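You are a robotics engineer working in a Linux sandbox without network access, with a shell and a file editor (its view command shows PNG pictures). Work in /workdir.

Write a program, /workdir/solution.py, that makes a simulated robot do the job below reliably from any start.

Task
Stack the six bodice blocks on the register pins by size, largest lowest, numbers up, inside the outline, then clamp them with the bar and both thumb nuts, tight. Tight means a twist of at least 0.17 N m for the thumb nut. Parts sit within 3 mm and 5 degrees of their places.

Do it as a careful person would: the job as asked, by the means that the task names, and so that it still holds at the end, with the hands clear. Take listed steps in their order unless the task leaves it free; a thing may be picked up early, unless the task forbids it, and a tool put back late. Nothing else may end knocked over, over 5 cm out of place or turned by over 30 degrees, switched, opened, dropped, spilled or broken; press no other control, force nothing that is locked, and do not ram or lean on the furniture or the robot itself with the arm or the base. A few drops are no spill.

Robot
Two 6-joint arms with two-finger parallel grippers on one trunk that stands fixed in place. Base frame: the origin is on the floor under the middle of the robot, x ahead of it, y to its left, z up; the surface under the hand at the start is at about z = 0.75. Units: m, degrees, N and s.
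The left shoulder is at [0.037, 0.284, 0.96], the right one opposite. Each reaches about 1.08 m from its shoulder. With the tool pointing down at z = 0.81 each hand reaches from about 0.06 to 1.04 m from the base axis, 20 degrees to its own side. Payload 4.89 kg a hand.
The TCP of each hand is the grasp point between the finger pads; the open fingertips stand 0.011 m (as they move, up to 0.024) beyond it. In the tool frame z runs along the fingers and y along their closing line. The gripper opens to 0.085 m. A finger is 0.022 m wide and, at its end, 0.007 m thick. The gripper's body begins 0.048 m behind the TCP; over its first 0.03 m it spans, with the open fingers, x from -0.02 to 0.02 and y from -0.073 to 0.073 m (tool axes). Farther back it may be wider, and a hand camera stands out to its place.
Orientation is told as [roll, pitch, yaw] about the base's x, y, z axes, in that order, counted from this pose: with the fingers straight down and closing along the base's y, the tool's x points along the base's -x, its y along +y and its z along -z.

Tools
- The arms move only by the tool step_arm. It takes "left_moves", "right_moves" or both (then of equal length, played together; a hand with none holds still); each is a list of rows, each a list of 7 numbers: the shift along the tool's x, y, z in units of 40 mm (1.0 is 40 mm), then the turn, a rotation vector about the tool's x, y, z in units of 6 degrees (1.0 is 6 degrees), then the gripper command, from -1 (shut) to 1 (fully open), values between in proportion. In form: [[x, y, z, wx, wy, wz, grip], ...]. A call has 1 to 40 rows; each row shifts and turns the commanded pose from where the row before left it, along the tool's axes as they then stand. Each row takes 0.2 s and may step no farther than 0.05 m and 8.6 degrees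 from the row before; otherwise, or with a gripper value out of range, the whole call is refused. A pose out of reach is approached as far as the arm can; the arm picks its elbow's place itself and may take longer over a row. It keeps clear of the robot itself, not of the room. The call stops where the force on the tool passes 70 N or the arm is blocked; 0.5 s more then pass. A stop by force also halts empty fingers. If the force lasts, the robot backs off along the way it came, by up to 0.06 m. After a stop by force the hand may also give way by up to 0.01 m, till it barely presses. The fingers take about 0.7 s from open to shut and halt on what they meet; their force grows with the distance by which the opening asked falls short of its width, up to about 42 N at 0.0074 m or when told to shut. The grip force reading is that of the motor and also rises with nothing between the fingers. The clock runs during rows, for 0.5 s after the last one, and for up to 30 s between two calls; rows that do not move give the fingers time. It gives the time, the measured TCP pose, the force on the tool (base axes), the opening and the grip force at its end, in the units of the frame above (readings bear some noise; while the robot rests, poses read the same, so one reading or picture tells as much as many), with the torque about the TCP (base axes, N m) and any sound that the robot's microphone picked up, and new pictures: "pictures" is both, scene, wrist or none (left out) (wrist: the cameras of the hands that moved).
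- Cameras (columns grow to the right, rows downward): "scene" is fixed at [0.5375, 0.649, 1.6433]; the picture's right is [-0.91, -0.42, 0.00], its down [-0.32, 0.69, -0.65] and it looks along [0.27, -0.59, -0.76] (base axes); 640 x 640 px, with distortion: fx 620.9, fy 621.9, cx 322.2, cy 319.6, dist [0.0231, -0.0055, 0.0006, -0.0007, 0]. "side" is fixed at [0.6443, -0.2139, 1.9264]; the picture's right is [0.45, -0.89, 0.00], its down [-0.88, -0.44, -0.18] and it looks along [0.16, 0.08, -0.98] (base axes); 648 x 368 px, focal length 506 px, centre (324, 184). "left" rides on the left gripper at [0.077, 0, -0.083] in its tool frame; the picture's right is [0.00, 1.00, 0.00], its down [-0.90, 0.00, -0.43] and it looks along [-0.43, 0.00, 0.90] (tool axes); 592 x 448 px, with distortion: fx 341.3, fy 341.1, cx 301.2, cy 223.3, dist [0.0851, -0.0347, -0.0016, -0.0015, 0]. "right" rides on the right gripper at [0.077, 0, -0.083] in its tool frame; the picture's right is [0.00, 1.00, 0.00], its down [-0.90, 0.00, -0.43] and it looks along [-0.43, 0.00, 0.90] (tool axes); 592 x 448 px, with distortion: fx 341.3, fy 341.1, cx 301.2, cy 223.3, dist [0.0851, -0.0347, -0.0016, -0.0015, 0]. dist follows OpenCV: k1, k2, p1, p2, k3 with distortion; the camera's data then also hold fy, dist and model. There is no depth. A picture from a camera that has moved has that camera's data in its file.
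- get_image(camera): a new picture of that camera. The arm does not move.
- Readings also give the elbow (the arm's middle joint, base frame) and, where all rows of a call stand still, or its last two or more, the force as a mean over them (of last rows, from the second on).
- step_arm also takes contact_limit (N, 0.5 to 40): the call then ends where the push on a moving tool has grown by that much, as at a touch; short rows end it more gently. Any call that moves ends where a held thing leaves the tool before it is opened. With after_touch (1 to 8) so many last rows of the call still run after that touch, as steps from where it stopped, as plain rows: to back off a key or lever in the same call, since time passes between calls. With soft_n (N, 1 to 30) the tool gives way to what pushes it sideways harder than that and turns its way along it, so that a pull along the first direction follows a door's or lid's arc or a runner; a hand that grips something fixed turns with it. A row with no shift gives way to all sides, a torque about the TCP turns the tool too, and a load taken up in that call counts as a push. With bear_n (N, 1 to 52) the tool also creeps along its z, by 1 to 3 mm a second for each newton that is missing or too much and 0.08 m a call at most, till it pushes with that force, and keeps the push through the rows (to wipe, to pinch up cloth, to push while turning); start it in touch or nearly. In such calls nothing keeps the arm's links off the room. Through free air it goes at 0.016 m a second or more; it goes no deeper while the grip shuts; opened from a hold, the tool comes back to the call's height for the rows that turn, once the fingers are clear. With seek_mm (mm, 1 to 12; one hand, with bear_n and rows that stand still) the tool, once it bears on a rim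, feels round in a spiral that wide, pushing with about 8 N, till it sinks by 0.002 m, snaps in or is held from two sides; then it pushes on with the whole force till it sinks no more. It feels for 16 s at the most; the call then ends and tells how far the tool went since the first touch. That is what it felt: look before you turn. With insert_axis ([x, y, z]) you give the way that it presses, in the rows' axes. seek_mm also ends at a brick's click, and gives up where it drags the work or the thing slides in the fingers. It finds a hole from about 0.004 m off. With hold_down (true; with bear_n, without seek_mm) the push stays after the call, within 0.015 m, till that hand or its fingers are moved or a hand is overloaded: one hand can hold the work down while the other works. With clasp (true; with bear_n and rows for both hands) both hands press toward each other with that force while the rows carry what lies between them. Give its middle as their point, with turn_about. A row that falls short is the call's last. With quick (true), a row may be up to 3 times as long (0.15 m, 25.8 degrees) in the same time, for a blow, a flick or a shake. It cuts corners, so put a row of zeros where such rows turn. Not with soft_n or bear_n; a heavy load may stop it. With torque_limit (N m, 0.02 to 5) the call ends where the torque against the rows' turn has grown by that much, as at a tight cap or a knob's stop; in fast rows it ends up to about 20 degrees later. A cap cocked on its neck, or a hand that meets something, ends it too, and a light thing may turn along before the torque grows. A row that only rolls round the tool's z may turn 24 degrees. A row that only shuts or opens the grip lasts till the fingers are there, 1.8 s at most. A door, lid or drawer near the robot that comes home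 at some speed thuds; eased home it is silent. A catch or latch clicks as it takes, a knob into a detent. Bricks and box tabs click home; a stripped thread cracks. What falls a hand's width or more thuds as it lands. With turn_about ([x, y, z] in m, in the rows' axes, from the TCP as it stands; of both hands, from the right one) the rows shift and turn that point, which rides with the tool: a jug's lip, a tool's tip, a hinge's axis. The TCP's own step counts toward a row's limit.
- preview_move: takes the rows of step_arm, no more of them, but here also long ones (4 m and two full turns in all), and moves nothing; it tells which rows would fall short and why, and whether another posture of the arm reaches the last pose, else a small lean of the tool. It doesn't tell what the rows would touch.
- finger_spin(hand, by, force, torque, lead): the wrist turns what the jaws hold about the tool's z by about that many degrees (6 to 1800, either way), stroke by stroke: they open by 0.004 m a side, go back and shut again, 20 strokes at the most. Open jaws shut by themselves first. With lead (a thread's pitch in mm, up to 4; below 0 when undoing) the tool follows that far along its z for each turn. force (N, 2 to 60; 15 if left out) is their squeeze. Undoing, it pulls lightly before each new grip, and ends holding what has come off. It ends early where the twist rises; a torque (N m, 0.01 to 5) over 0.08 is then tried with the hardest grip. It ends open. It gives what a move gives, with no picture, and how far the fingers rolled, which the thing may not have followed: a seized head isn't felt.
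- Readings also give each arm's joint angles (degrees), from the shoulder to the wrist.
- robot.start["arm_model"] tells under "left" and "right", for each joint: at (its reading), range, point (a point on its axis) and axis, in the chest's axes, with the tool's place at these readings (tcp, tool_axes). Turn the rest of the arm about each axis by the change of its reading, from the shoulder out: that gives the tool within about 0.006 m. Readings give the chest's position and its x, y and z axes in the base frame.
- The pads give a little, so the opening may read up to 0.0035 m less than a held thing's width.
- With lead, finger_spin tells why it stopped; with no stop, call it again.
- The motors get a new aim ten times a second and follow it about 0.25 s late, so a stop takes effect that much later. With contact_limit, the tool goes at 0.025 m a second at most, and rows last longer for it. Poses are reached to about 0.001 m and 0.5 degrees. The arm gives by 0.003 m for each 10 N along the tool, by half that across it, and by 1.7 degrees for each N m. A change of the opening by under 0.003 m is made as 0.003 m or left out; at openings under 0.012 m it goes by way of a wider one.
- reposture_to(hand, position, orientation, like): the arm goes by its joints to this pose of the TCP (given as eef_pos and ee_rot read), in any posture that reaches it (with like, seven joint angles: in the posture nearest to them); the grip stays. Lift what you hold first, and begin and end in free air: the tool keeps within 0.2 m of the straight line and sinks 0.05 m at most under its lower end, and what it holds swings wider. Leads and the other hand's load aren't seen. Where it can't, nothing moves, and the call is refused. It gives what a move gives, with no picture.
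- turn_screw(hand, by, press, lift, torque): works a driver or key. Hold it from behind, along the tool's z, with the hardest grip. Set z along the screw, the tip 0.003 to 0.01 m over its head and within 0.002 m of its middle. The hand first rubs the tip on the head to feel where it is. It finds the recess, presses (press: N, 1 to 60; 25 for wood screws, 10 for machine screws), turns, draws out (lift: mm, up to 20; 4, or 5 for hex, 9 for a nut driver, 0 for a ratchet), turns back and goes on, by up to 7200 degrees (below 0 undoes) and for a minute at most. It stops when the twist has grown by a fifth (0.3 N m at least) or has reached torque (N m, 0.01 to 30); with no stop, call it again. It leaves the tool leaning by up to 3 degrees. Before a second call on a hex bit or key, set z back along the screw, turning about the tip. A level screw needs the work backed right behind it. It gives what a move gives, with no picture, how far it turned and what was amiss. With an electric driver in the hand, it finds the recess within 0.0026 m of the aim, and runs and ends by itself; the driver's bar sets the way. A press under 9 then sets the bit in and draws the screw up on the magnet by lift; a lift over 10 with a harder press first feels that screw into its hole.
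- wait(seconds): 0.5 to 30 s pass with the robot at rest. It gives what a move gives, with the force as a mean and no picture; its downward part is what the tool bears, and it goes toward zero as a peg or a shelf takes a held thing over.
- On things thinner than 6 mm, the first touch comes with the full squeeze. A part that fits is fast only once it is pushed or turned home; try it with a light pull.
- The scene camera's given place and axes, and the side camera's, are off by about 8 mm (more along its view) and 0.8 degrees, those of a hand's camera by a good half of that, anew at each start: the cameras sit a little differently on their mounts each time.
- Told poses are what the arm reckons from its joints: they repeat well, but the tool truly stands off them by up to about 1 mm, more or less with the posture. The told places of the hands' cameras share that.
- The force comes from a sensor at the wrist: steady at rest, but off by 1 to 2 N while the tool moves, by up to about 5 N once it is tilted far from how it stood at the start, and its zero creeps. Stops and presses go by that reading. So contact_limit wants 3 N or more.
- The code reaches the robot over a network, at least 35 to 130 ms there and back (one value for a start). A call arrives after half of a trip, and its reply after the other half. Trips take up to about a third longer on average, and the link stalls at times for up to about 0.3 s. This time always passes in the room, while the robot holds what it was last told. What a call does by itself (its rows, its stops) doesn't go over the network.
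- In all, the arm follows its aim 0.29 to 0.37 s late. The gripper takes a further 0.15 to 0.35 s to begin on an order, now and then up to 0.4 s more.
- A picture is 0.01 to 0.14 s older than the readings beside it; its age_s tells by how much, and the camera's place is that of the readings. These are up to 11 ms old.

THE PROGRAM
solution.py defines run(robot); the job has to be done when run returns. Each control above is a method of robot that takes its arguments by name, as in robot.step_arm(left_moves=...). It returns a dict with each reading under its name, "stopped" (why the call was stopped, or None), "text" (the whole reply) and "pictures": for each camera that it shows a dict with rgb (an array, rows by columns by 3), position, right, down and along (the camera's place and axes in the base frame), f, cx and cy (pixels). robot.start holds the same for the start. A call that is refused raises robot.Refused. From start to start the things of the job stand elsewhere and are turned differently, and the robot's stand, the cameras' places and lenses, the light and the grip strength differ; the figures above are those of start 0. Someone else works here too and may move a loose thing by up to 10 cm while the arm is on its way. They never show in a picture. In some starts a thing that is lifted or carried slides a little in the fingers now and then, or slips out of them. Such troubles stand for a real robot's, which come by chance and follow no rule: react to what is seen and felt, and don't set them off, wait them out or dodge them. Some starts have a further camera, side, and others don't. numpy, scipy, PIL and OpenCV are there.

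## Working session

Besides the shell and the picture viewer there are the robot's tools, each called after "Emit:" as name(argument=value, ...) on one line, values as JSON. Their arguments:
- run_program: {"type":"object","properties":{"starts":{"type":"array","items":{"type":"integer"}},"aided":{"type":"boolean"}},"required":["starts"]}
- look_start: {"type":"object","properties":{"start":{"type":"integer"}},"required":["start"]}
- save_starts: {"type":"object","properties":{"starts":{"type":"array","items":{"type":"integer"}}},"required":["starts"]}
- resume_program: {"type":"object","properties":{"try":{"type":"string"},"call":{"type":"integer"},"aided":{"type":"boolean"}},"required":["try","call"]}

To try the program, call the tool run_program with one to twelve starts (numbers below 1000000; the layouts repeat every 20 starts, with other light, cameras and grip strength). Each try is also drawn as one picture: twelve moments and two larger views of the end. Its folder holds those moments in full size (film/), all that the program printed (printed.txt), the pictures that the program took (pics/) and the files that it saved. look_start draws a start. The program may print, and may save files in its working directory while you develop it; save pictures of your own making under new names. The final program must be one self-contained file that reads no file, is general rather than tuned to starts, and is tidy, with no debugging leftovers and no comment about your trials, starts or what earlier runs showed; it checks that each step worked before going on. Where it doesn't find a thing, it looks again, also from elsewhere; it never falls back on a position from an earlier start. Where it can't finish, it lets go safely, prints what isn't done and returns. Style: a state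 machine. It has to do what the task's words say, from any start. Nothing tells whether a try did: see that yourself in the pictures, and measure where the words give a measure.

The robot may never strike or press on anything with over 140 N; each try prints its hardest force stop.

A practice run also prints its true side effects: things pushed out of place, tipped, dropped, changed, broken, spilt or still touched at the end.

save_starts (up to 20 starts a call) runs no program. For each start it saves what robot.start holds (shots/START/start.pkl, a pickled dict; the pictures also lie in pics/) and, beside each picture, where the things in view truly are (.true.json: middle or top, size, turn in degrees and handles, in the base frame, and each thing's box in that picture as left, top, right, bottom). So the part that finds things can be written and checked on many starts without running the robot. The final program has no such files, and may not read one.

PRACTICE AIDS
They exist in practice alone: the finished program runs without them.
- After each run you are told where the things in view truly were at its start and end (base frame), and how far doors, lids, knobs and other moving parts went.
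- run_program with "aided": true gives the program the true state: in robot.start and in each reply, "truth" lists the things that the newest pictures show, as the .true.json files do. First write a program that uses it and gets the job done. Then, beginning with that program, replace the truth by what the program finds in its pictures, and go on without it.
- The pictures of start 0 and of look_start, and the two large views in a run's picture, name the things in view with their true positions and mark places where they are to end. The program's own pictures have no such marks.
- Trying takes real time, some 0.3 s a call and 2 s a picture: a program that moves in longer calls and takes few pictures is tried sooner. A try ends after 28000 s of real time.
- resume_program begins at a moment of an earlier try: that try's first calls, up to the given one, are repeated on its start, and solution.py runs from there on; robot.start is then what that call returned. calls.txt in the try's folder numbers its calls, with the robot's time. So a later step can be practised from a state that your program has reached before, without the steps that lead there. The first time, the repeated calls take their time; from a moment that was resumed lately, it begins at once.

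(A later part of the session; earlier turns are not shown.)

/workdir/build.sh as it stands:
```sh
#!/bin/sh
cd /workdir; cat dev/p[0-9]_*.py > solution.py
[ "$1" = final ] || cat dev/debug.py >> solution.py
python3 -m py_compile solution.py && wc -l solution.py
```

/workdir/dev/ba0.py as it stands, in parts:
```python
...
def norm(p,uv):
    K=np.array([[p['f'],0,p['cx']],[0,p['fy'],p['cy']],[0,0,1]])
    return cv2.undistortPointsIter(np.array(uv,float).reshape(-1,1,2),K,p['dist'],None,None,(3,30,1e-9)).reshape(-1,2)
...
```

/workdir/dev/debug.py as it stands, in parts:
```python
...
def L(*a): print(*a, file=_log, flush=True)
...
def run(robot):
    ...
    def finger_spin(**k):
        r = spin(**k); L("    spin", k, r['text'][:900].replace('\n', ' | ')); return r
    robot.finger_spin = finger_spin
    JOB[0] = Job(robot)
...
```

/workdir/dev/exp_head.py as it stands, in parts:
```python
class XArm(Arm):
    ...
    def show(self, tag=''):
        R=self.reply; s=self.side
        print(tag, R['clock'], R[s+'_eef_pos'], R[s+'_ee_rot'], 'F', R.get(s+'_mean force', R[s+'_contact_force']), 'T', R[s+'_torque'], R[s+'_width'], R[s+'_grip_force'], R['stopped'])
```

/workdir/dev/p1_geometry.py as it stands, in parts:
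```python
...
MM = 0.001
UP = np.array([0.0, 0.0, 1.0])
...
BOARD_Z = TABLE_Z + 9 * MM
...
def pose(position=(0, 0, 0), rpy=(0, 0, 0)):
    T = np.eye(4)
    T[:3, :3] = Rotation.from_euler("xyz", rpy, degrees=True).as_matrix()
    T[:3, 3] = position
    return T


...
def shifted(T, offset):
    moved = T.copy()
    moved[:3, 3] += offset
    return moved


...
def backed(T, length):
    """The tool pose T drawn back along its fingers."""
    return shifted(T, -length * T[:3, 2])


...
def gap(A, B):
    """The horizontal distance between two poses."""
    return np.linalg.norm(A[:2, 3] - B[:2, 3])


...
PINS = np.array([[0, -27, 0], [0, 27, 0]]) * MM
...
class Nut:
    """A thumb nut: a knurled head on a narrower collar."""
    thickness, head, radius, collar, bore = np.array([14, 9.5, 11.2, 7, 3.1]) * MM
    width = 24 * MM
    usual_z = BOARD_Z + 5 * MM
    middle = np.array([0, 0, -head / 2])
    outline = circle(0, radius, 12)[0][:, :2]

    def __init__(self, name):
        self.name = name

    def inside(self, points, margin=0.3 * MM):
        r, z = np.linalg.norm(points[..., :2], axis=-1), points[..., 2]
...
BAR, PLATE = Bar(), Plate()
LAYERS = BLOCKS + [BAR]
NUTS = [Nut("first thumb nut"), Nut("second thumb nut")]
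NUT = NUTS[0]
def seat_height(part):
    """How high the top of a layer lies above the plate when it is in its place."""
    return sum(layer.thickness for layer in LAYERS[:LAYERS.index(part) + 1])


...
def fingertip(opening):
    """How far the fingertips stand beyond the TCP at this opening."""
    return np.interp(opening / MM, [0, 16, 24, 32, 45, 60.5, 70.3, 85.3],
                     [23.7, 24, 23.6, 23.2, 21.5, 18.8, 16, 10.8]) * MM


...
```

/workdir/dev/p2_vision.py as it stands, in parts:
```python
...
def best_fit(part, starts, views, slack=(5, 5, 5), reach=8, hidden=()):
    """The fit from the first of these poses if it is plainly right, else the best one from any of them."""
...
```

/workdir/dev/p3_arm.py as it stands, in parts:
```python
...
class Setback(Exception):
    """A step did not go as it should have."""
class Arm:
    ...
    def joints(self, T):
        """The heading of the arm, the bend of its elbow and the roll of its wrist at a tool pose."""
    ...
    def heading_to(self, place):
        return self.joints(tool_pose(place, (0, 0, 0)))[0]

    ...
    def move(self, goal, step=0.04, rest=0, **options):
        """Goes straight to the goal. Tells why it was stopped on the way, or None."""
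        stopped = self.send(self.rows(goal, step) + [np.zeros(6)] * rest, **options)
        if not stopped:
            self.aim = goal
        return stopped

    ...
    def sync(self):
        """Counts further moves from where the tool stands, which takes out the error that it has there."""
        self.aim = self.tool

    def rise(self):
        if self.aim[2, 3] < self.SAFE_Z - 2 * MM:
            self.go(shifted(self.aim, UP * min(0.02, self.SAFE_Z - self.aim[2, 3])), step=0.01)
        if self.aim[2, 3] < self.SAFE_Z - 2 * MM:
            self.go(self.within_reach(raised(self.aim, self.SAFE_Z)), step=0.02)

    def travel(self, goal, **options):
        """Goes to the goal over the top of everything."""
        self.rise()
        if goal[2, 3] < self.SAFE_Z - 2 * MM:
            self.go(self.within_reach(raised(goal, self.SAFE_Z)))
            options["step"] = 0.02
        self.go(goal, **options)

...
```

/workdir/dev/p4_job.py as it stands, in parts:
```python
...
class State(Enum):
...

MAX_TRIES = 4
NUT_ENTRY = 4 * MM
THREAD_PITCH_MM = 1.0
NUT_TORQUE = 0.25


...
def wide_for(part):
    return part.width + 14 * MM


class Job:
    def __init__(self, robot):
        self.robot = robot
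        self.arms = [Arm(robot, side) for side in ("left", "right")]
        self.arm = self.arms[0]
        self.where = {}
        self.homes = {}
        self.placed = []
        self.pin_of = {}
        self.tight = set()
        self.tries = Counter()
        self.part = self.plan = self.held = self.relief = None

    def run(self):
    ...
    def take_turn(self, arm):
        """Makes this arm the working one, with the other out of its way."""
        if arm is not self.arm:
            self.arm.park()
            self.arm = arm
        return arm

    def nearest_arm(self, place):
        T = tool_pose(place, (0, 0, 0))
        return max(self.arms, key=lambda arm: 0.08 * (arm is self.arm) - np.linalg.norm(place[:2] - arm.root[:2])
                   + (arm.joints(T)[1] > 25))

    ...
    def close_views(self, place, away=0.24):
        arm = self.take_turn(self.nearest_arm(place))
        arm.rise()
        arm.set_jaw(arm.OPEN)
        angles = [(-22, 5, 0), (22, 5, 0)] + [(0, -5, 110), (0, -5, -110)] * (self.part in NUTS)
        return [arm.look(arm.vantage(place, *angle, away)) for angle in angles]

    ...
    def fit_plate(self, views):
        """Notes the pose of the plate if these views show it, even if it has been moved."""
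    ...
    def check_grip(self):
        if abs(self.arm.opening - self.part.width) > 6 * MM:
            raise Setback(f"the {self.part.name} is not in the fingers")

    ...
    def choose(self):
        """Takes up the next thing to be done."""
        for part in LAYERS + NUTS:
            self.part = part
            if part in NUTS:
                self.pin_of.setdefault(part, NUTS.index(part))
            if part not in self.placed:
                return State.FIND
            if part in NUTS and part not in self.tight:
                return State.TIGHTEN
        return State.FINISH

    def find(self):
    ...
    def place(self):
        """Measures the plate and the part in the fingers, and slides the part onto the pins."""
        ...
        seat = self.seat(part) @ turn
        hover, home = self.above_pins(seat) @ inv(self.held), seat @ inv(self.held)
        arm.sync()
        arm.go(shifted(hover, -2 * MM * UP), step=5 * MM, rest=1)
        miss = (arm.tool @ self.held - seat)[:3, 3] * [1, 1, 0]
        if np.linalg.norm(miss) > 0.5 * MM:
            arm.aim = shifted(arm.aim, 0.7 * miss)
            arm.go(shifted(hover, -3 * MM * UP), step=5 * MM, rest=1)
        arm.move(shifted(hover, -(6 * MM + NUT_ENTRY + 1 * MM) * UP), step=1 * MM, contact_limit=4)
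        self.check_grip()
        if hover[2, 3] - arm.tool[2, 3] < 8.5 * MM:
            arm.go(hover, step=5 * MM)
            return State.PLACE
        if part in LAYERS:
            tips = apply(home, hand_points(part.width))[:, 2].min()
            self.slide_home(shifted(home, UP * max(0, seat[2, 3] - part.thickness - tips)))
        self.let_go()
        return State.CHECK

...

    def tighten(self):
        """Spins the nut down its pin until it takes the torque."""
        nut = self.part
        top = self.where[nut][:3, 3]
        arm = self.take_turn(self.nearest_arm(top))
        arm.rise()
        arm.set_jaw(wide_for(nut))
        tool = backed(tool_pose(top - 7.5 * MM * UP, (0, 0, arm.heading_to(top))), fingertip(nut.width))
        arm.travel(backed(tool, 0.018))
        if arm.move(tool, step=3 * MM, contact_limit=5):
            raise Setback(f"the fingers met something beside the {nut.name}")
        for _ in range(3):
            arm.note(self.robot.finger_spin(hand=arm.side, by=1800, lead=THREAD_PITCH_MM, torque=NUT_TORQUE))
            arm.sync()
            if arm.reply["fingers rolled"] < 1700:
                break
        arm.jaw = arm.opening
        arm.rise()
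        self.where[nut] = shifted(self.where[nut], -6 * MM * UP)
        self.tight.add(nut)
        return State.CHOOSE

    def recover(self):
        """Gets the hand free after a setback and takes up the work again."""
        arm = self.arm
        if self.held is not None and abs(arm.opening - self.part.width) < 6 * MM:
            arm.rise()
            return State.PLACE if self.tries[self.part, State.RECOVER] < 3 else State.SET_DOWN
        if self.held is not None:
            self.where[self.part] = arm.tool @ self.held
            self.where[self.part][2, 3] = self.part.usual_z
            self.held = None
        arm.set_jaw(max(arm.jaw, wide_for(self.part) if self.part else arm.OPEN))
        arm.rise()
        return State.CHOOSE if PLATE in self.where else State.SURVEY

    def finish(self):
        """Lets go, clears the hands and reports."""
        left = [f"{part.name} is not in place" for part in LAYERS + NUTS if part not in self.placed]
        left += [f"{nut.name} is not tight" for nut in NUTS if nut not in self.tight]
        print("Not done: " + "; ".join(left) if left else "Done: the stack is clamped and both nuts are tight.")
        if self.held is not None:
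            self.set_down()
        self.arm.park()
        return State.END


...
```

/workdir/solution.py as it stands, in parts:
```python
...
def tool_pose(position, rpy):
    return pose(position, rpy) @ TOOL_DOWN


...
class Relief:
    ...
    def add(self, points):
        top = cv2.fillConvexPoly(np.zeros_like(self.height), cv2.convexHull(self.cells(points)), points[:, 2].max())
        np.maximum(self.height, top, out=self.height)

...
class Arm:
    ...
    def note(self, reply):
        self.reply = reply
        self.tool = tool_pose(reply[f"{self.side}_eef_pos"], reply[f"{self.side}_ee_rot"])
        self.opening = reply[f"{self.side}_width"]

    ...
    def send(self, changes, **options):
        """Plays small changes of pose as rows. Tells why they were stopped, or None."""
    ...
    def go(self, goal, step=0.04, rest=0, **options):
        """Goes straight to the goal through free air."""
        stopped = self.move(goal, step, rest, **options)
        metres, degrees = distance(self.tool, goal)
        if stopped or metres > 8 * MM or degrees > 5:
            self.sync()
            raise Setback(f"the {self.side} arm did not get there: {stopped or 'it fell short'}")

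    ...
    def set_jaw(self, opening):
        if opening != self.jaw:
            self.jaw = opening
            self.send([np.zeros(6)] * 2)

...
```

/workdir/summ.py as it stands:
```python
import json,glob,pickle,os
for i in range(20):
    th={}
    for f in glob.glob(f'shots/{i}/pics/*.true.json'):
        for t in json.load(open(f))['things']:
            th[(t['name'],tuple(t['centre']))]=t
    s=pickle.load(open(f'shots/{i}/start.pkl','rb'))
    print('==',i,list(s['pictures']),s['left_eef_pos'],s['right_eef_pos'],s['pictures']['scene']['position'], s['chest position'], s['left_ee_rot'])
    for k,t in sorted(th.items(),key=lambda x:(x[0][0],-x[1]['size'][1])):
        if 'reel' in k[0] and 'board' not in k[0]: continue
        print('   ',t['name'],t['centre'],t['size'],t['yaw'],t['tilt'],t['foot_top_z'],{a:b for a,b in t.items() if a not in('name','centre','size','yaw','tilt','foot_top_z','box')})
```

```bash
cd /workdir && cat runs/011_start0/printed.txt | cut -c1-1500; ls runs/011_start0; tail -12 runs/011_start0/calls.txt | cut -c1-200; tail -40 solution.py
```

```text
start 512.5 [0.8047, 0.1041, 0.849] [0.9, -5.7, -13.6] F [-0.3, 0.0, -0.5] T [-0.04, -0.05, 0.01] 0.0239 41.8 None
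z 0.8485 513.7 [0.8047, 0.1041, 0.849] [0.9, -5.7, -13.6] F [-0.2, 0.12, -0.47] T [-0.04, -0.05, 0.02] 0.0239 41.7 None
z 0.8475 515.0 [0.8049, 0.1042, 0.8479] [0.9, -5.7, -13.6] F [-0.33, 0.12, -0.4] T [-0.06, -0.04, 0.01] 0.0239 42.1 None
z 0.8465 516.2 [0.8046, 0.1041, 0.8475] [0.8, -5.7, -13.6] F [-1.01, -0.11, 1.78] T [-0.05, -0.03, 0.01] 0.0239 41.8 None
z 0.8455 517.5 [0.8041, 0.1042, 0.8442] [0.8, -5.6, -13.6] F [-1.62, 0.42, -1.97] T [-0.05, 0.02, -0.02] 0.0239 41.5 None
z 0.8445 518.8 [0.8041, 0.1042, 0.8443] [0.9, -5.7, -13.6] F [-0.75, 0.51, -0.82] T [-0.09, -0.01, -0.02] 0.0239 41.3 None
z 0.8435 520.0 [0.8041, 0.1042, 0.8438] [0.9, -5.7, -13.6] F [-0.31, 0.36, 0.85] T [-0.07, -0.02, -0.01] 0.0239 41.5 None
z 0.8425 521.3 [0.8041, 0.1042, 0.8438] [0.8, -5.7, -13.6] F [-0.06, 0.33, 2.06] T [-0.09, 0.01, -0.01] 0.0239 42.2 None
z 0.8415 522.5 [0.8041, 0.1042, 0.8438] [0.8, -5.7, -13.6] F [-0.39, 0.56, 3.91] T [-0.1, 0.01, -0.02] 0.0239 41.4 None
z 0.8405 523.8 [0.8041, 0.1042, 0.8438] [0.8, -5.7, -13.6] F [-0.88, 0.74, 5.75] T [-0.09, 0.01, -0.01] 0.0239 41.7 None
relax 525.0 [0.804, 0.1042, 0.8438] [0.9, -5.7, -13.6] F [0.01, 0.35, 0.39] T [-0.08, 0.0, -0.01] 0.0239 41.0 None
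open 526.5 [0.805, 0.1042, 0.8443] [1.3, -5.4, -13.6] F [-0.61, 0.42, -0.56] T [-0.09, -0.07, -0.01] 0.0384 0.0 None
spin 591.2 [0.8042, 0.1045, 0.8423] [2.6, 5.2, -162.9] F [-0.62, 0.4, -0.37] T [-0.08, -0.11, 0.0] 0.0357 0.1 None
chest axes: [[1.0, 0.0, 0.0], [0.0, 1.0, 0.0], [0.0, 0.0, 1.0]]
fingers rolled: 1050.0
strokes: 7
{'stopped': None, 'clock': 591.2, 'chest position': [-0.0, -0.0001, 0.9598], 'chest axes': [[1.0, 0.0, 0.0], [0.0, 1.0, 0.0], [0.0, 0.0, 1.0]], 'fingers rolled': 1050.0, 'strokes': 7}
spin 653.1 [0.8042, 0.1044, 0.8401] [3.1, 5.1, -162.9] F [-0.19, 0.49, -0.11] T [-0.08, -0.01, -0.02] 0.0357 0.1 None
chest axes: [[1.0, 0.0, 0.0], [0.0, 1.0, 0.0], [0.0, 0.0, 1.0]]
fingers rolled: 900.0
strokes: 6
{'stopped': None, 'clock': 653.1, 'chest position': [-0.0, -0.0001, 0.9598], 'chest axes': [[1.0, 0.0, 0.0], [0.0, 1.0, 0.0], [0.0, 0.0, 1.0]], 'fingers rolled': 900.0, 'strokes': 6}
calls.txt
film
film.png
printed.txt
solution.py
253 515.0 s step_arm
254 516.2 s step_arm
255 517.5 s step_arm
256 518.8 s step_arm
257 520.0 s step_arm
258 521.3 s step_arm
259 522.5 s step_arm
260 523.8 s step_arm
261 525.0 s step_arm
262 526.5 s step_arm
263 591.2 s finger_spin
264 653.1 s finger_spin

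    def travel(self, goal, **options):
        """Goes to the goal over the top of everything."""
        self.rise()
        if goal[2, 3] < self.SAFE_Z - 2 * MM:
            self.go(self.within_reach(raised(goal, self.SAFE_Z)))
            options["step"] = 0.02
        self.go(goal, **options)

    def look(self, goal, direct=False):
        (self.go if direct else self.travel)(goal, rest=2, pictures="wrist")
        return View(self.reply["pictures"][self.side], self.tool, self.opening, self.mount)

    def set_jaw(self, opening):
        if opening != self.jaw:
            self.jaw = opening
            self.send([np.zeros(6)] * 2)

    def park(self):
        spot = tool_pose(self.root + [0.42, 0.08 * self.sign, 0.1], (0, 0, 0))
        if gap(self.aim, spot) > 0.01:
            self.travel(raised(self.within_reach(raised(self.aim, self.SAFE_Z + 0.06)), self.SAFE_Z))
            self.travel(spot)

class XArm(Arm):
    def __init__(self, robot, side, jaw):
        self.robot, self.side = robot, side
        self.sign = 1 if side == "left" else -1
        self.root = np.array([0.06, 0.42*self.sign, 0.96]); self.note(robot.start); self.aim, self.jaw = self.tool, jaw; self.mount=np.eye(4)
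    def show(self, tag=''):
        R=self.reply; s=self.side
        print(tag, R['clock'], R[s+'_eef_pos'], R[s+'_ee_rot'], 'F', R.get(s+'_mean force', R[s+'_contact_force']), 'T', R[s+'_torque'], R[s+'_width'], R[s+'_grip_force'], R['stopped'])
def run(robot):
    a=XArm(robot,'left',0); a.show('start'); T=a.tool
    for z in np.arange(0.8485,0.8405,-0.001):
        a.move(shifted(T,UP*(z-T[2,3])),rest=2); a.show('z %.4f'%z)
    a.move(shifted(T,UP*(0.8445-T[2,3])),rest=2); a.show('relax')
    a.set_jaw(0.038); a.show('open')
    for i in range(2):
        r=robot.finger_spin(hand='left',by=1800,lead=1.0,torque=0.25); a.note(r); a.show('spin'); print(r['text'][r['text'].find('chest axes'):]); print({k:v for k,v in r.items() if 'right' not in k and 'left' not in k and k not in('text','pictures')})
```

```bash
cd /workdir && cat dev/p[123]_*.py dev/exp_head.py > solution.py && cat >> solution.py <<'EOF'
def run(robot):
    a=XArm(robot,'left',0.0357); a.show('start')
    for i in range(3):
        r=robot.finger_spin(hand='left',by=1800,lead=1.0,torque=0.25); a.note(r); a.show('spin')
        print('TEXT', '|'.join(l for l in r['text'].split('\n') if not l.startswith(('right','left','chest'))))
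        print({k:v for k,v in r.items() if 'right' not in k and 'left' not in k and 'chest' not in k and k not in('text','pictures')})
EOF
```

```text
(no output)
```

Emit:
resume_program(try="runs/011_start0", call=264)

```text
start 0: the program ran to its end; ended at 721 s after 3 calls; force stops 0; side effects: none; picture: runs/012_start0/film.png
truly, at the start (base frame, m): register plate middle [0.835, 0.092, 0.785], turned -94.0 degrees; bodice block middle [0.849, 0.32, 0.77], turned -92.0 degrees; bodice block middle [0.808, -0.05, 0.77], turned -91.0 degrees; bodice block middle [0.85, 0.232, 0.77], turned -88.0 degrees; bodice block middle [0.808, -0.233, 0.77], turned -90.0 degrees; bodice block middle [0.844, 0.417, 0.77], turned -87.0 degrees; bodice block middle [0.806, -0.138, 0.77], turned -86.0 degrees; clamp bar middle [0.743, 0.279, 0.771], turned 1.0 degrees; thumb nut middle [0.716, 0.107, 0.757], turned 68.0 degrees; thumb nut middle [0.705, -0.074, 0.766], turned -105.0 degrees; top rail middle [0.738, -0.425, 0.772], turned -90.0 degrees; binding reel middle [0.841, -0.342, 0.786], turned 0.0 degrees; nut parts board middle [0.778, -0.142, 0.758], turned -89.0 degrees; binding reel middle [0.841, -0.396, 0.786], turned 0.0 degrees; binding reel middle [0.841, -0.45, 0.786], turned 0.0 degrees; reel parts board middle [0.798, -0.45, 0.758], turned -90.0 degrees
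truly, at the end (base frame, m): register plate middle [0.835, 0.092, 0.785], turned -94.0 degrees; bodice block middle [0.843, 0.091, 0.769], turned -93.0 degrees; bodice block middle [0.843, 0.092, 0.775], turned -93.0 degrees; bodice block middle [0.842, 0.092, 0.781], turned -94.0 degrees; bodice block middle [0.842, 0.094, 0.787], turned -94.0 degrees; bodice block middle [0.841, 0.094, 0.793], turned -94.0 degrees; bodice block middle [0.841, 0.095, 0.799], turned -93.0 degrees; clamp bar middle [0.833, 0.102, 0.806], turned -93.0 degrees; thumb nut middle [0.716, 0.107, 0.757], turned 68.0 degrees; thumb nut middle [0.806, 0.103, 0.817], turned -114.0 degrees; bar parts board middle [0.817, 0.321, 0.758], turned -89.0 degrees; nut parts board middle [0.778, -0.142, 0.758], turned -89.0 degrees; top rail middle [0.738, -0.425, 0.772], turned -90.0 degrees; end knob middle [0.738, -0.568, 0.769], turned -90.0 degrees; back pattern piece middle [1.119, -0.13, 0.751], its own corners [[0.966, -0.076, 0.75], [1.032, -0.257, 0.75], [1.335, -0.088, 0.753], [1.335, -0.063, 0.753]], 100% lying open; grading ruler middle [1.172, -0.029, 0.751], turned -98.0 degrees
start 653.1 [0.8038, 0.1044, 0.8401] [3.1, 5.1, -162.9] F [-0.19, 0.49, -0.11] T [-0.08, -0.01, -0.02] 0.0357 0.0 None
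spin 696.8 [0.8045, 0.105, 0.8395] [-5.2, 0.7, 85.1] F [-0.08, 0.52, -0.38] T [-0.1, -0.05, -0.01] 0.0357 0.1 the twist at the wrist rose to the torque asked for
TEXT clock: 696.8|fingers rolled: 228.0|strokes: 5|stopped: the twist at the wrist rose to the torque asked for
{'stopped': 'the twist at the wrist rose to the torque asked for', 'clock': 696.8, 'fingers rolled': 228.0, 'strokes': 5}
spin 708.8 [0.8048, 0.105, 0.8399] [-4.4, 0.5, 83.1] F [-0.03, 0.44, -0.29] T [-0.11, -0.07, -0.01] 0.0357 0.1 the twist at the wrist rose to the torque asked for
TEXT clock: 708.8|fingers rolled: 1.0|strokes: 2|stopped: the twist at the wrist rose to the torque asked for
{'stopped': 'the twist at the wrist rose to the torque asked for', 'clock': 708.8, 'fingers rolled': 1.0, 'strokes': 2}
spin 721.0 [0.8049, 0.105, 0.8402] [-3.5, -0.1, 80.2] F [-0.12, 0.37, -0.13] T [-0.11, -0.04, -0.02] 0.0357 0.1 the twist at the wrist rose to the torque asked for
TEXT clock: 721.0|fingers rolled: 0.0|strokes: 2|stopped: the twist at the wrist rose to the torque asked for
{'stopped': 'the twist at the wrist rose to the torque asked for', 'clock': 721.0, 'fingers rolled': 0.0, 'strokes': 2}
```

```bash
cd /workdir && tail -3 runs/012_start0/calls.txt && cat dev/p[123]_*.py dev/exp_head.py > solution.py && cat >> solution.py <<'EOF'
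def run(robot):
    a=XArm(robot,'left',0.0357); a.show('start')
    T=tool_pose([0.8062,0.1032,0.8402],(0,0,40))
    a.go(T,rest=2); a.show('vertical')
    a.set_jaw(0); a.show('shut'); a.send([np.zeros(6)]*3); a.show('shut')
    for i in range(8):
        a.send([np.r_[0,0,0,0,0,np.radians(0.7)]]+[np.zeros(6)]*2); a.show('roll')
        if abs(a.reply['left_torque'][2])>0.26: break
    print(a.reply['text'])
    a.set_jaw(0.038); a.show('open')
EOF
```

```text
265 696.8 s finger_spin
266 708.8 s finger_spin
267 721.0 s finger_spin
```

Emit:
resume_program(try="runs/012_start0", call=267)

```text
start 0: the program ran to its end; ended at 738 s after 12 calls; force stops 0; side effects: none; picture: runs/013_start0/film.png
truly, at the start (base frame, m): register plate middle [0.835, 0.092, 0.785], turned -94.0 degrees; bodice block middle [0.849, 0.32, 0.77], turned -92.0 degrees; bodice block middle [0.808, -0.05, 0.77], turned -91.0 degrees; bodice block middle [0.85, 0.232, 0.77], turned -88.0 degrees; bodice block middle [0.808, -0.233, 0.77], turned -90.0 degrees; bodice block middle [0.844, 0.417, 0.77], turned -87.0 degrees; bodice block middle [0.806, -0.138, 0.77], turned -86.0 degrees; clamp bar middle [0.743, 0.279, 0.771], turned 1.0 degrees; thumb nut middle [0.716, 0.107, 0.757], turned 68.0 degrees; thumb nut middle [0.705, -0.074, 0.766], turned -105.0 degrees; top rail middle [0.738, -0.425, 0.772], turned -90.0 degrees; binding reel middle [0.841, -0.342, 0.786], turned 0.0 degrees; nut parts board middle [0.778, -0.142, 0.758], turned -89.0 degrees; binding reel middle [0.841, -0.396, 0.786], turned 0.0 degrees; binding reel middle [0.841, -0.45, 0.786], turned 0.0 degrees; reel parts board middle [0.798, -0.45, 0.758], turned -90.0 degrees
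truly, at the end (base frame, m): register plate middle [0.835, 0.092, 0.785], turned -94.0 degrees; bodice block middle [0.843, 0.091, 0.769], turned -93.0 degrees; bodice block middle [0.843, 0.092, 0.775], turned -93.0 degrees; bodice block middle [0.842, 0.092, 0.781], turned -94.0 degrees; bodice block middle [0.842, 0.094, 0.787], turned -94.0 degrees; bodice block middle [0.841, 0.094, 0.793], turned -94.0 degrees; bodice block middle [0.841, 0.095, 0.799], turned -93.0 degrees; clamp bar middle [0.833, 0.102, 0.806], turned -93.0 degrees; thumb nut middle [0.716, 0.107, 0.757], turned 68.0 degrees; thumb nut middle [0.806, 0.103, 0.817], turned -115.0 degrees; bar parts board middle [0.817, 0.321, 0.758], turned -89.0 degrees; nut parts board middle [0.778, -0.142, 0.758], turned -89.0 degrees; top rail middle [0.738, -0.425, 0.772], turned -90.0 degrees; end knob middle [0.738, -0.568, 0.769], turned -90.0 degrees; back pattern piece middle [1.119, -0.13, 0.751], its own corners [[0.966, -0.076, 0.75], [1.032, -0.257, 0.75], [1.335, -0.088, 0.753], [1.335, -0.063, 0.753]], 100% lying open; grading ruler middle [1.172, -0.029, 0.751], turned -98.0 degrees
start 721.0 [0.8047, 0.1049, 0.8402] [-3.5, -0.1, 80.2] F [-0.12, 0.37, -0.13] T [-0.11, -0.04, -0.02] 0.0357 0.0 the twist at the wrist rose to the torque asked for
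vertical 723.2 [0.8065, 0.1033, 0.8403] [-0.4, 0.1, 40.0] F [-0.22, 0.67, -0.31] T [-0.09, -0.05, -0.01] 0.0357 0.1 None
shut 724.9 [0.8058, 0.1039, 0.8404] [-0.2, 0.1, 40.0] F [-1.57, 1.83, 0.3] T [0.08, 0.12, 0.0] 0.0239 41.6 None
shut 726.1 [0.8058, 0.1039, 0.8404] [-0.2, 0.1, 40.0] F [-2.45, 2.81, 0.58] T [-0.09, 0.07, 0.01] 0.0239 41.9 None
roll 727.4 [0.8058, 0.1038, 0.8404] [-0.1, 0.1, 39.8] F [-2.8, 3.79, 0.25] T [-0.09, 0.04, 0.21] 0.0239 41.4 None
roll 728.7 [0.8058, 0.1037, 0.8403] [0.0, 0.1, 39.1] F [-2.76, 3.51, 0.4] T [-0.11, -0.06, 0.14] 0.0239 41.9 None
roll 729.9 [0.8056, 0.1037, 0.8403] [0.0, -0.1, 38.3] F [-2.31, 3.43, 0.54] T [-0.05, 0.08, 0.16] 0.0239 42.1 None
roll 731.2 [0.8057, 0.1037, 0.8403] [0.1, 0.1, 37.5] F [-4.99, 2.83, 0.74] T [0.01, 0.09, 0.19] 0.0235 41.8 None
roll 732.4 [0.8057, 0.1037, 0.8404] [-0.1, 0.2, 36.7] F [-2.54, 3.48, 0.41] T [0.03, -0.02, 0.1] 0.0235 42.1 None
roll 733.7 [0.8057, 0.1037, 0.8404] [0.0, -0.1, 36.0] F [-5.34, 3.18, 0.69] T [-0.01, 0.16, 0.15] 0.0235 41.8 None
roll 735.0 [0.8058, 0.1038, 0.8403] [-0.1, 0.1, 35.3] F [-4.98, 3.12, 0.76] T [0.0, 0.13, 0.17] 0.0235 41.7 None
roll 736.2 [0.8057, 0.1037, 0.8403] [0.1, 0.2, 34.6] F [-2.94, 3.72, 0.36] T [-0.13, -0.07, 0.18] 0.0235 42.0 None
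clock: 736.2
left_eef_pos: [0.8057, 0.1037, 0.8403]
left_ee_rot: [0.1, 0.2, 34.6]
left_contact_force: [-3.7, 4.0, 1.2]
left_mean force: [-2.94, 3.72, 0.36]
left_torque: [-0.13, -0.07, 0.18]
left_width: 0.0235
left_grip_force: 42.0
left_joint angles: [13.4, 51.7, 0.0, 59.3, 110.9, 89.9, 48.0]
left_elbow: [0.383, 0.336, 1.223]
right_eef_pos: [0.4769, -0.4983, 1.0603]
right_ee_rot: [0.1, 0.1, -0.4]
right_contact_force: [0.0, 0.3, 0.0]
right_mean force: [-0.08, 0.04, 0.06]
right_torque: [-0.05, 0.0, 0.01]
right_width: 0.0853
right_grip_force: 0.2
right_joint angles: [-29.0, -11.1, 0.0, 112.1, 100.9, 90.0, -28.7]
right_elbow: [-0.008, -0.3741, 1.3769]
left joints allow a turn about the tool's z of: [220.0, -120.0]
chest position: [-0.0001, -0.0, 0.9598]
chest axes: [[1.0, 0.0, 0.0001], [0.0, 1.0, -0.0001], [-0.0001, 0.0001, 1.0]]
open 737.9 [0.8065, 0.1033, 0.8404] [-0.1, -0.2, 34.4] F [-1.24, 1.52, 0.17] T [-0.12, -0.01, 0.01] 0.0384 0.1 None
```

```bash
cd /workdir && tail -1 runs/013_start0/calls.txt && cat dev/p[123]_*.py dev/exp_head.py > solution.py && cat >> solution.py <<'EOF'
def tr(robot):
    r=robot.get_image(camera='scene'); r2=robot.get_image(camera='left')
    seen=set()
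    for t in list(r2.get('truth') or [])+list(r.get('truth') or []):
        s=str({k:v for k,v in t.items() if 'box' not in k})
        if ('thumb' in s or 'register plate' in s) and s not in seen: seen.add(s); print('   ',s[:260])
def run(robot):
    a=XArm(robot,'left',0.038); a.show('start'); tr(robot)
    for tq in (0.25,0.3,0.35,0.4,0.5):
        r=robot.finger_spin(hand='left',by=180,lead=1.0,torque=tq); a.note(r); a.show('spin %.2f'%tq)
        print('TEXT', '|'.join(l for l in r['text'].split('\n') if not l.startswith(('right','left','chest','truth')))[:400])
        tr(robot)
EOF
```

```text
279 737.9 s step_arm
```

Emit:
resume_program(try="runs/013_start0", call=279, aided=true)

```text
start 0: the program ran to its end; ended at 830 s after 17 calls; force stops 0; side effects: none; picture: runs/014_start0/film.png
truly, at the start (base frame, m): register plate middle [0.835, 0.092, 0.785], turned -94.0 degrees; bodice block middle [0.849, 0.32, 0.77], turned -92.0 degrees; bodice block middle [0.808, -0.05, 0.77], turned -91.0 degrees; bodice block middle [0.85, 0.232, 0.77], turned -88.0 degrees; bodice block middle [0.808, -0.233, 0.77], turned -90.0 degrees; bodice block middle [0.844, 0.417, 0.77], turned -87.0 degrees; bodice block middle [0.806, -0.138, 0.77], turned -86.0 degrees; clamp bar middle [0.743, 0.279, 0.771], turned 1.0 degrees; thumb nut middle [0.716, 0.107, 0.757], turned 68.0 degrees; thumb nut middle [0.705, -0.074, 0.766], turned -105.0 degrees; top rail middle [0.738, -0.425, 0.772], turned -90.0 degrees; binding reel middle [0.841, -0.342, 0.786], turned 0.0 degrees; nut parts board middle [0.778, -0.142, 0.758], turned -89.0 degrees; binding reel middle [0.841, -0.396, 0.786], turned 0.0 degrees; binding reel middle [0.841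, -0.45, 0.786], turned 0.0 degrees; reel parts board middle [0.798, -0.45, 0.758], turned -90.0 degrees
truly, at the end (base frame, m): register plate middle [0.835, 0.092, 0.785], turned -94.0 degrees; bodice block middle [0.843, 0.091, 0.769], turned -93.0 degrees; bodice block middle [0.843, 0.092, 0.775], turned -93.0 degrees; bodice block middle [0.841, 0.092, 0.781], turned -94.0 degrees; bodice block middle [0.842, 0.094, 0.787], turned -94.0 degrees; bodice block middle [0.841, 0.094, 0.793], turned -94.0 degrees; bodice block middle [0.841, 0.095, 0.799], turned -93.0 degrees; clamp bar middle [0.833, 0.102, 0.806], turned -93.0 degrees; thumb nut middle [0.716, 0.107, 0.757], turned 68.0 degrees; thumb nut middle [0.806, 0.103, 0.817], turned -124.0 degrees; bar parts board middle [0.817, 0.321, 0.758], turned -89.0 degrees; nut parts board middle [0.778, -0.142, 0.758], turned -89.0 degrees; top rail middle [0.738, -0.425, 0.772], turned -90.0 degrees; end knob middle [0.738, -0.568, 0.769], turned -90.0 degrees; back pattern piece middle [1.119, -0.13, 0.751], its own corners [[0.966, -0.076, 0.75], [1.032, -0.257, 0.75], [1.335, -0.088, 0.753], [1.335, -0.063, 0.753]], 100% lying open; grading ruler middle [1.172, -0.029, 0.751], turned -98.0 degrees
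at the wrist rose to the torque asked for
TEXT clock: 762.6|fingers rolled: 0.0|strokes: 2|stopped: the twist at the wrist rose to the torque asked for
    {'name': 'register plate', 'centre': [0.835, 0.092, 0.785], 'size': [0.13, 0.15, 0.07], 'yaw': -94.0, 'tilt': 0, 'foot_top_z': [0.75, 0.82]}
    {'name': 'thumb nut', 'centre': [0.716, 0.107, 0.757], 'size': [0.024, 0.024, 0.014], 'yaw': 68.0, 'tilt': 0, 'foot_top_z': [0.75, 0.764]}
    {'name': 'thumb nut', 'centre': [0.806, 0.103, 0.817], 'size': [0.024, 0.024, 0.014], 'yaw': -117.0, 'tilt': 0, 'foot_top_z': [0.81, 0.824]}
spin 0.35 775.2 [0.8061, 0.1041, 0.8411] [0.0, -0.3, 26.7] F [-0.09, 0.27, -0.27] T [-0.05, -0.03, 0.0] 0.0357 0.0 the twist at the wrist rose to the torque asked for
TEXT clock: 775.2|fingers rolled: 0.0|strokes: 2|stopped: the twist at the wrist rose to the torque asked for
    {'name': 'register plate', 'centre': [0.835, 0.092, 0.785], 'size': [0.13, 0.15, 0.07], 'yaw': -94.0, 'tilt': 0, 'foot_top_z': [0.75, 0.82]}
    {'name': 'thumb nut', 'centre': [0.716, 0.107, 0.757], 'size': [0.024, 0.024, 0.014], 'yaw': 68.0, 'tilt': 0, 'foot_top_z': [0.75, 0.764]}
    {'name': 'thumb nut', 'centre': [0.806, 0.103, 0.817], 'size': [0.024, 0.024, 0.014], 'yaw': -118.0, 'tilt': 0, 'foot_top_z': [0.81, 0.824]}
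spin 0.40 793.8 [0.8058, 0.104, 0.8409] [0.0, 0.1, -156.0] F [-0.04, 0.57, -0.39] T [-0.1, 0.0, 0.0] 0.0357 0.1 None
TEXT clock: 793.8|fingers rolled: 180.0|strokes: 3
    {'name': 'register plate', 'centre': [0.835, 0.092, 0.785], 'size': [0.13, 0.15, 0.07], 'yaw': -94.0, 'tilt': 0, 'foot_top_z': [0.75, 0.82]}
    {'name': 'thumb nut', 'centre': [0.716, 0.107, 0.757], 'size': [0.024, 0.024, 0.014], 'yaw': 68.0, 'tilt': 0, 'foot_top_z': [0.75, 0.764]}
    {'name': 'thumb nut', 'centre': [0.806, 0.103, 0.817], 'size': [0.024, 0.024, 0.014], 'yaw': -122.0, 'tilt': 0, 'foot_top_z': [0.81, 0.824]}
spin 0.50 829.6 [0.8057, 0.1039, 0.841] [0.1, 0.0, -155.1] F [0.06, 0.37, -0.17] T [-0.06, -0.01, 0.01] 0.0357 0.1 None
TEXT clock: 829.6|fingers rolled: 180.0|strokes: 4
    {'name': 'register plate', 'centre': [0.835, 0.092, 0.785], 'size': [0.13, 0.15, 0.07], 'yaw': -94.0, 'tilt': 0, 'foot_top_z': [0.75, 0.82]}
    {'name': 'thumb nut', 'centre': [0.716, 0.107, 0.757], 'size': [0.024, 0.024, 0.014], 'yaw': 68.0, 'tilt': 0, 'foot_top_z': [0.75, 0.764]}
    {'name': 'thumb nut', 'centre': [0.806, 0.103, 0.817], 'size': [0.024, 0.024, 0.014], 'yaw': -124.0, 'tilt': 0, 'foot_top_z': [0.81, 0.824]}
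```

```bash
cd /workdir && tail -1 runs/014_start0/calls.txt && cat dev/p[123]_*.py dev/exp_head.py > solution.py && cat >> solution.py <<'EOF'
def nut(robot):
    r=robot.get_image(camera='left')
    return [t['yaw'] for t in r.get('truth') or [] if t['name']=='thumb nut' and t['centre'][2]>0.8]
def run(robot):
    a=XArm(robot,'left',0.0357)
    T=tool_pose([0.8062,0.1035,0.8405],(0,0,10))
    a.go(T,rest=2); a.set_jaw(0)
    def step(d):
        a.send([np.r_[0,0,0,0,0,np.radians(d)]]+[np.zeros(6)]*1)
        tq=[a.reply['left_torque'][2]]+[robot.wait(seconds=0.5)['left_torque'][2] for _ in range(3)]
        print(a.reply['left_ee_rot'][2], nut(robot), tq, a.opening)
    for d in [0,-1,-1,-2,-2,-4,-5,-5,-8,-8,-8,-8,8,8,8,4,4,4,4,3,3,3,3,3,3,3,3,3]: step(d)
    a.set_jaw(0.038)
EOF
```

```text
296 829.7 s get_image
```

Emit:
resume_program(try="runs/014_start0", call=296, aided=true)

```text
start 0: the program ran to its end; ended at 957 s after 143 calls; force stops 0; side effects: none; picture: runs/015_start0/film.png
truly, at the start (base frame, m): register plate middle [0.835, 0.092, 0.785], turned -94.0 degrees; bodice block middle [0.849, 0.32, 0.77], turned -92.0 degrees; bodice block middle [0.808, -0.05, 0.77], turned -91.0 degrees; bodice block middle [0.85, 0.232, 0.77], turned -88.0 degrees; bodice block middle [0.808, -0.233, 0.77], turned -90.0 degrees; bodice block middle [0.844, 0.417, 0.77], turned -87.0 degrees; bodice block middle [0.806, -0.138, 0.77], turned -86.0 degrees; clamp bar middle [0.743, 0.279, 0.771], turned 1.0 degrees; thumb nut middle [0.716, 0.107, 0.757], turned 68.0 degrees; thumb nut middle [0.705, -0.074, 0.766], turned -105.0 degrees; top rail middle [0.738, -0.425, 0.772], turned -90.0 degrees; binding reel middle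 [0.841, -0.342, 0.786], turned 0.0 degrees; nut parts board middle [0.778, -0.142, 0.758], turned -89.0 degrees; binding reel middle [0.841, -0.396, 0.786], turned 0.0 degrees; binding reel middle [0.841, -0.45, 0.786], turned 0.0 degrees; reel parts board middle [0.798, -0.45, 0.758], turned -90.0 degrees
truly, at the end (base frame, m): register plate middle [0.835, 0.092, 0.785], turned -94.0 degrees; bodice block middle [0.843, 0.091, 0.769], turned -93.0 degrees; bodice block middle [0.843, 0.092, 0.775], turned -93.0 degrees; bodice block middle [0.841, 0.092, 0.781], turned -94.0 degrees; bodice block middle [0.842, 0.094, 0.787], turned -94.0 degrees; bodice block middle [0.841, 0.094, 0.793], turned -94.0 degrees; bodice block middle [0.841, 0.095, 0.799], turned -93.0 degrees; clamp bar middle [0.833, 0.102, 0.806], turned -93.0 degrees; thumb nut middle [0.716, 0.107, 0.757], turned 68.0 degrees; thumb nut middle [0.806, 0.103, 0.817], turned -120.0 degrees; bar parts board middle [0.817, 0.321, 0.758], turned -89.0 degrees; nut parts board middle [0.778, -0.142, 0.758], turned -89.0 degrees; top rail middle [0.738, -0.425, 0.772], turned -90.0 degrees; end knob middle [0.738, -0.568, 0.769], turned -90.0 degrees; back pattern piece middle [1.119, -0.13, 0.751], its own corners [[0.966, -0.076, 0.75], [1.032, -0.257, 0.75], [1.335, -0.088, 0.753], [1.335, -0.063, 0.753]], 100% lying open; grading ruler middle [1.172, -0.029, 0.751], turned -98.0 degrees
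9.9 [-124.0] [0.01, -0.01, -0.01, 0.0] 0.0239
10.5 [-124.0] [-0.23, -0.05, -0.05, -0.08] 0.0239
11.4 [-123.0] [-0.21, -0.11, -0.07, -0.02] 0.0239
13.4 [-123.0] [-0.21, -0.09, -0.08, 0.02] 0.0239
15.5 [-123.0] [-0.2, -0.05, -0.05, -0.03] 0.0239
19.5 [-122.0] [-0.13, -0.03, 0.07, 0.09] 0.0235
24.4 [-122.0] [-0.17, -0.09, -0.04, -0.01] 0.0235
29.2 [-121.0] [-0.3, -0.14, -0.07, -0.07] 0.0235
37.4 [-121.0] [-0.2, -0.09, -0.04, 0.01] 0.0239
45.6 [-120.0] [-0.24, -0.12, -0.06, -0.01] 0.0235
53.3 [-116.0] [-0.24, -0.07, -0.05, -0.06] 0.0235
61.6 [-108.0] [-0.21, -0.1, -0.08, -0.07] 0.0235
54.3 [-111.0] [0.27, 0.11, 0.07, 0.08] 0.0235
46.4 [-115.0] [0.29, 0.1, 0.05, 0.05] 0.0239
38.2 [-116.0] [0.22, 0.15, 0.07, 0.0] 0.0239
34.2 [-116.0] [0.18, 0.1, 0.07, 0.06] 0.0235
30.5 [-116.0] [0.25, 0.15, 0.14, 0.11] 0.0235
26.4 [-117.0] [0.33, 0.15, 0.11, 0.1] 0.0235
22.4 [-118.0] [0.32, 0.16, 0.18, 0.15] 0.0239
19.5 [-118.0] [0.28, 0.16, 0.14, 0.14] 0.0239
16.2 [-119.0] [0.25, 0.19, 0.16, 0.11] 0.0239
13.3 [-119.0] [0.22, 0.14, 0.1, 0.12] 0.0239
10.0 [-119.0] [0.17, 0.06, -0.01, -0.07] 0.0235
7.3 [-119.0] [0.18, 0.1, 0.07, -0.06] 0.0235
4.2 [-119.0] [0.19, 0.12, 0.02, -0.04] 0.0235
1.3 [-119.0] [0.32, 0.08, 0.16, 0.1] 0.0235
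-1.7 [-120.0] [0.25, 0.16, 0.1, 0.09] 0.0239
-4.7 [-120.0] [0.25, 0.17, 0.03, 0.08] 0.0239
```

```bash
cd /workdir && python3 summ.py 2>/dev/null | cut -c1-220 | head -24; python3 - <<'EOF'
import re
p='dev/p3_arm.py'; s=open(p).read()
s=s.replace('''    def park(self):''','''    def spin(self, degrees, torque):
        """Screws what is between the fingers down, by this angle at most. Tells whether it took the torque."""
        self.note(self.robot.finger_spin(hand=self.side, by=degrees, torque=torque, lead=NUT.pitch / MM))
        self.sync()
        self.jaw = self.opening
        return "torque asked for" in (self.reply["stopped"] or "")

    def park(self):''')
open(p,'w').write(s)
p='dev/p1_geometry.py'; s=open(p).read()
s=s.replace('''    width = 24 * MM
    usual_z = BOARD_Z + 5 * MM''','''    width, pitch, entry = np.array([24, 1, 4]) * MM
    usual_z = BOARD_Z + 5 * MM''')
open(p,'w').write(s)
p='dev/p4_job.py'; s=open(p).read()
s=s.replace('''MAX_TRIES = 4
NUT_ENTRY = 4 * MM
THREAD_PITCH_MM = 1.0
NUT_TORQUE = 0.25
''','''MAX_TRIES = 6
PROOF_TORQUE, FIRM_TORQUE = 0.21, 0.3
''')
s=s.replace('NUT_ENTRY','NUT.entry')
s=s.replace('''        self.tight = set()
''','''        self.proofs = Counter()
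''')
s=s.replace('''        self.part = self.plan = self.held = self.relief = None
''','''        self.part = self.plan = self.held = None
        self.grips = self.hand = self.relief = self.stack_relief = None
''')
s=s.replace('''        for part in LAYERS + NUTS:
            self.part = part
            if part in NUTS:
                self.pin_of.setdefault(part, NUTS.index(part))
            if part not in self.placed:
                return State.FIND
            if part in NUTS and part not in self.tight:
                return State.TIGHTEN
        return State.FINISH
''','''        for self.part in LAYERS + NUTS:
            if self.part in NUTS:
                self.pin_of.setdefault(self.part, NUTS.index(self.part))
            if self.part not in self.placed:
                return State.FIND
            if self.part in NUTS and not self.proofs[self.part]:
                return State.TIGHTEN
        # Drawing down the second nut may have eased the first.
        self.part = NUTS[0]
        return State.TIGHTEN if self.proofs[self.part] < 2 else State.FINISH
''')
s=s.replace('''step=1 * MM, contact_limit=4)
        self.check_grip()''','''step=1 * MM,
                 contact_limit=10 if part in NUTS else 4)
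        self.check_grip()''')
a=s.index('    def tighten(self):'); b=s.index('    def recover(self):')
s=s[:a]+'''    def see_nut(self):
        """Notes how far down its pin the nut in work is. Gives the gap between it and the bar."""
        nut = self.part
        views = self.close_views(self.where[nut][:3, 3], 0.19)
        if not self.fit_plate(views):
            raise Setback("the register plate is not to be seen")
        down = self.where[PLATE] @ pose(PINS[self.pin_of[nut]] + (seat_height(BAR) + nut.thickness) * UP)
        found = best_fit(nut, [shifted(down, rise * MM * UP) for rise in (0, 3, 6, 9)], views, (2, 3, 3), 5)
        if found.score < 0.45 or gap(found.pose, down) > 3 * MM:
            self.placed.remove(nut)
            raise Setback(f"the {nut.name} is not on its pin")
        self.where[nut] = found.pose
        return found.pose[2, 3] - down[2, 3]

    def tighten(self):
        """Spins the nut down its pin, draws it firm, and proves that it takes the torque and sits on the bar."""
        nut = self.part
        top = self.where[nut][:3, 3]
        arm = self.take_turn(self.nearest_arm(top))
        arm.rise()
        arm.set_jaw(wide_for(nut))
        tool = backed(tool_pose(top - 8 * MM * UP, (0, 0, arm.heading_to(top))), fingertip(nut.width))
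        arm.travel(backed(tool, 0.022), rest=1)
        arm.sync()
        if arm.move(tool, step=3 * MM, contact_limit=5):
            raise Setback(f"the fingers met something beside the {nut.name}")
        proven = any(arm.spin(1200, PROOF_TORQUE) for _ in range(4))
        if proven and not arm.spin(90, FIRM_TORQUE):
            proven = arm.spin(30, PROOF_TORQUE)
        arm.rise()
        slack = self.see_nut()
        if proven and slack < 1.5 * MM:
            self.proofs[nut] += 1
        elif slack > 4 * MM and not proven:
            self.placed.remove(nut)
        return State.CHOOSE

'''+s[b:]
s=s.replace("if nut not in self.tight]","if not self.proofs[nut]]")
s=s.replace('''        T = tool_pose(place, (0, 0, 0))
        return max(self.arms, key=lambda arm: 0.08 * (arm is self.arm) - np.linalg.norm(place[:2] - arm.root[:2])
                   + (arm.joints(T)[1] > 25))''','''        def ease(arm):
            reaches = arm.joints(tool_pose(place, (0, 0, 0)))[1] > 25
            return reaches + 0.08 * (arm is self.arm) - np.linalg.norm(place[:2] - arm.root[:2])

        return max(self.arms, key=ease)''')
open(p,'w').write(s)
p='dev/debug.py'; s=open(p).read()
s=s.replace('''L("    spin", k, r['text'][:900].replace('\\n', ' | ')); return r''','''h = k['hand']; L("    spin", k['by'], k['torque'], 't', r['clock'], r[h+'_eef_pos'], r[h+'_ee_rot'], r.get('fingers rolled'), r.get('strokes'), r['stopped'], r.get('sound', '')); return r''')
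open(p,'w').write(s)
EOF
./build.sh; rm -rf runs/01[1-5]_start0/pics runs/0*/pics
```

```text
== 0 ['scene', 'right', 'left', 'side'] [0.5222, 0.2043, 1.06] [0.6315, -0.2593, 1.0803] [0.5375 0.649  1.6433] [-0.0, -0.0001, 0.9598] [0.0, 0.0, 0.0]
    bodice block [0.849, 0.32, 0.77] [0.06, 0.118, 0.006] -92.0 0 [0.767, 0.773] {}
    bodice block [0.808, -0.05, 0.77] [0.057, 0.114, 0.006] -91.0 0 [0.767, 0.773] {}
    bodice block [0.85, 0.232, 0.77] [0.054, 0.11, 0.006] -88.0 0 [0.767, 0.773] {}
    bodice block [0.808, -0.233, 0.77] [0.051, 0.106, 0.006] -90.0 0 [0.767, 0.773] {}
    bodice block [0.844, 0.417, 0.77] [0.048, 0.102, 0.006] -87.0 0 [0.767, 0.773] {}
    bodice block [0.806, -0.138, 0.77] [0.045, 0.098, 0.006] -86.0 0 [0.767, 0.773] {}
    clamp bar [0.743, 0.279, 0.771] [0.016, 0.074, 0.008] 1.0 0 [0.767, 0.775] {}
    nut parts board [0.778, -0.142, 0.758] [0.28, 0.21, 0.017] -89.0 0 [0.75, 0.767] {}
    reel parts board [0.798, -0.45, 0.758] [0.28, 0.21, 0.017] -90.0 0 [0.75, 0.767] {}
    register plate [0.835, 0.092, 0.785] [0.13, 0.15, 0.07] -94.0 0 [0.75, 0.82] {}
    thumb nut [0.716, 0.107, 0.757] [0.024, 0.024, 0.014] 68.0 0 [0.75, 0.764] {}
    thumb nut [0.705, -0.074, 0.766] [0.024, 0.024, 0.014] -105.0 0 [0.759, 0.773] {}
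    top rail [0.738, -0.425, 0.772] [0.224, 0.034, 0.01] -90.0 0 [0.767, 0.777] {}
== 1 ['scene', 'right', 'left', 'side'] [0.5666, 0.3485, 1.0185] [0.5652, -0.2154, 1.0268] [ 0.5834 -0.8281  1.9413] [0.0, 0.0001, 0.9599] [0.0, 0.0, 0.0]
    bar parts board [0.84, 0.43, 0.758] [0.28, 0.21, 0.017] -86.0 0 [0.75, 0.767] {}
    bodice block [0.872, 0.431, 0.77] [0.06, 0.118, 0.006] -89.0 0 [0.767, 0.773] {}
    bodice block [0.829, 0.05, 0.77] [0.057, 0.114, 0.006] -92.0 0 [0.767, 0.773] {}
    bodice block [0.878, 0.343, 0.77] [0.054, 0.11, 0.006] -85.0 0 [0.767, 0.773] {}
    bodice block [0.827, -0.134, 0.77] [0.051, 0.106, 0.006] -91.0 0 [0.767, 0.773] {}
    bodice block [0.861, 0.527, 0.77] [0.048, 0.102, 0.006] -84.0 0 [0.767, 0.773] {}
    bodice block [0.826, -0.038, 0.77] [0.045, 0.098, 0.006] -87.0 0 [0.767, 0.773] {}
    clamp bar [0.768, 0.384, 0.771] [0.016, 0.074, 0.008] 4.0 0 [0.767, 0.775] {}
    reel parts board [0.798, -0.35, 0.758] [0.28, 0.21, 0.017] -90.0 0 [0.75, 0.767] {}
1431 solution.py
```

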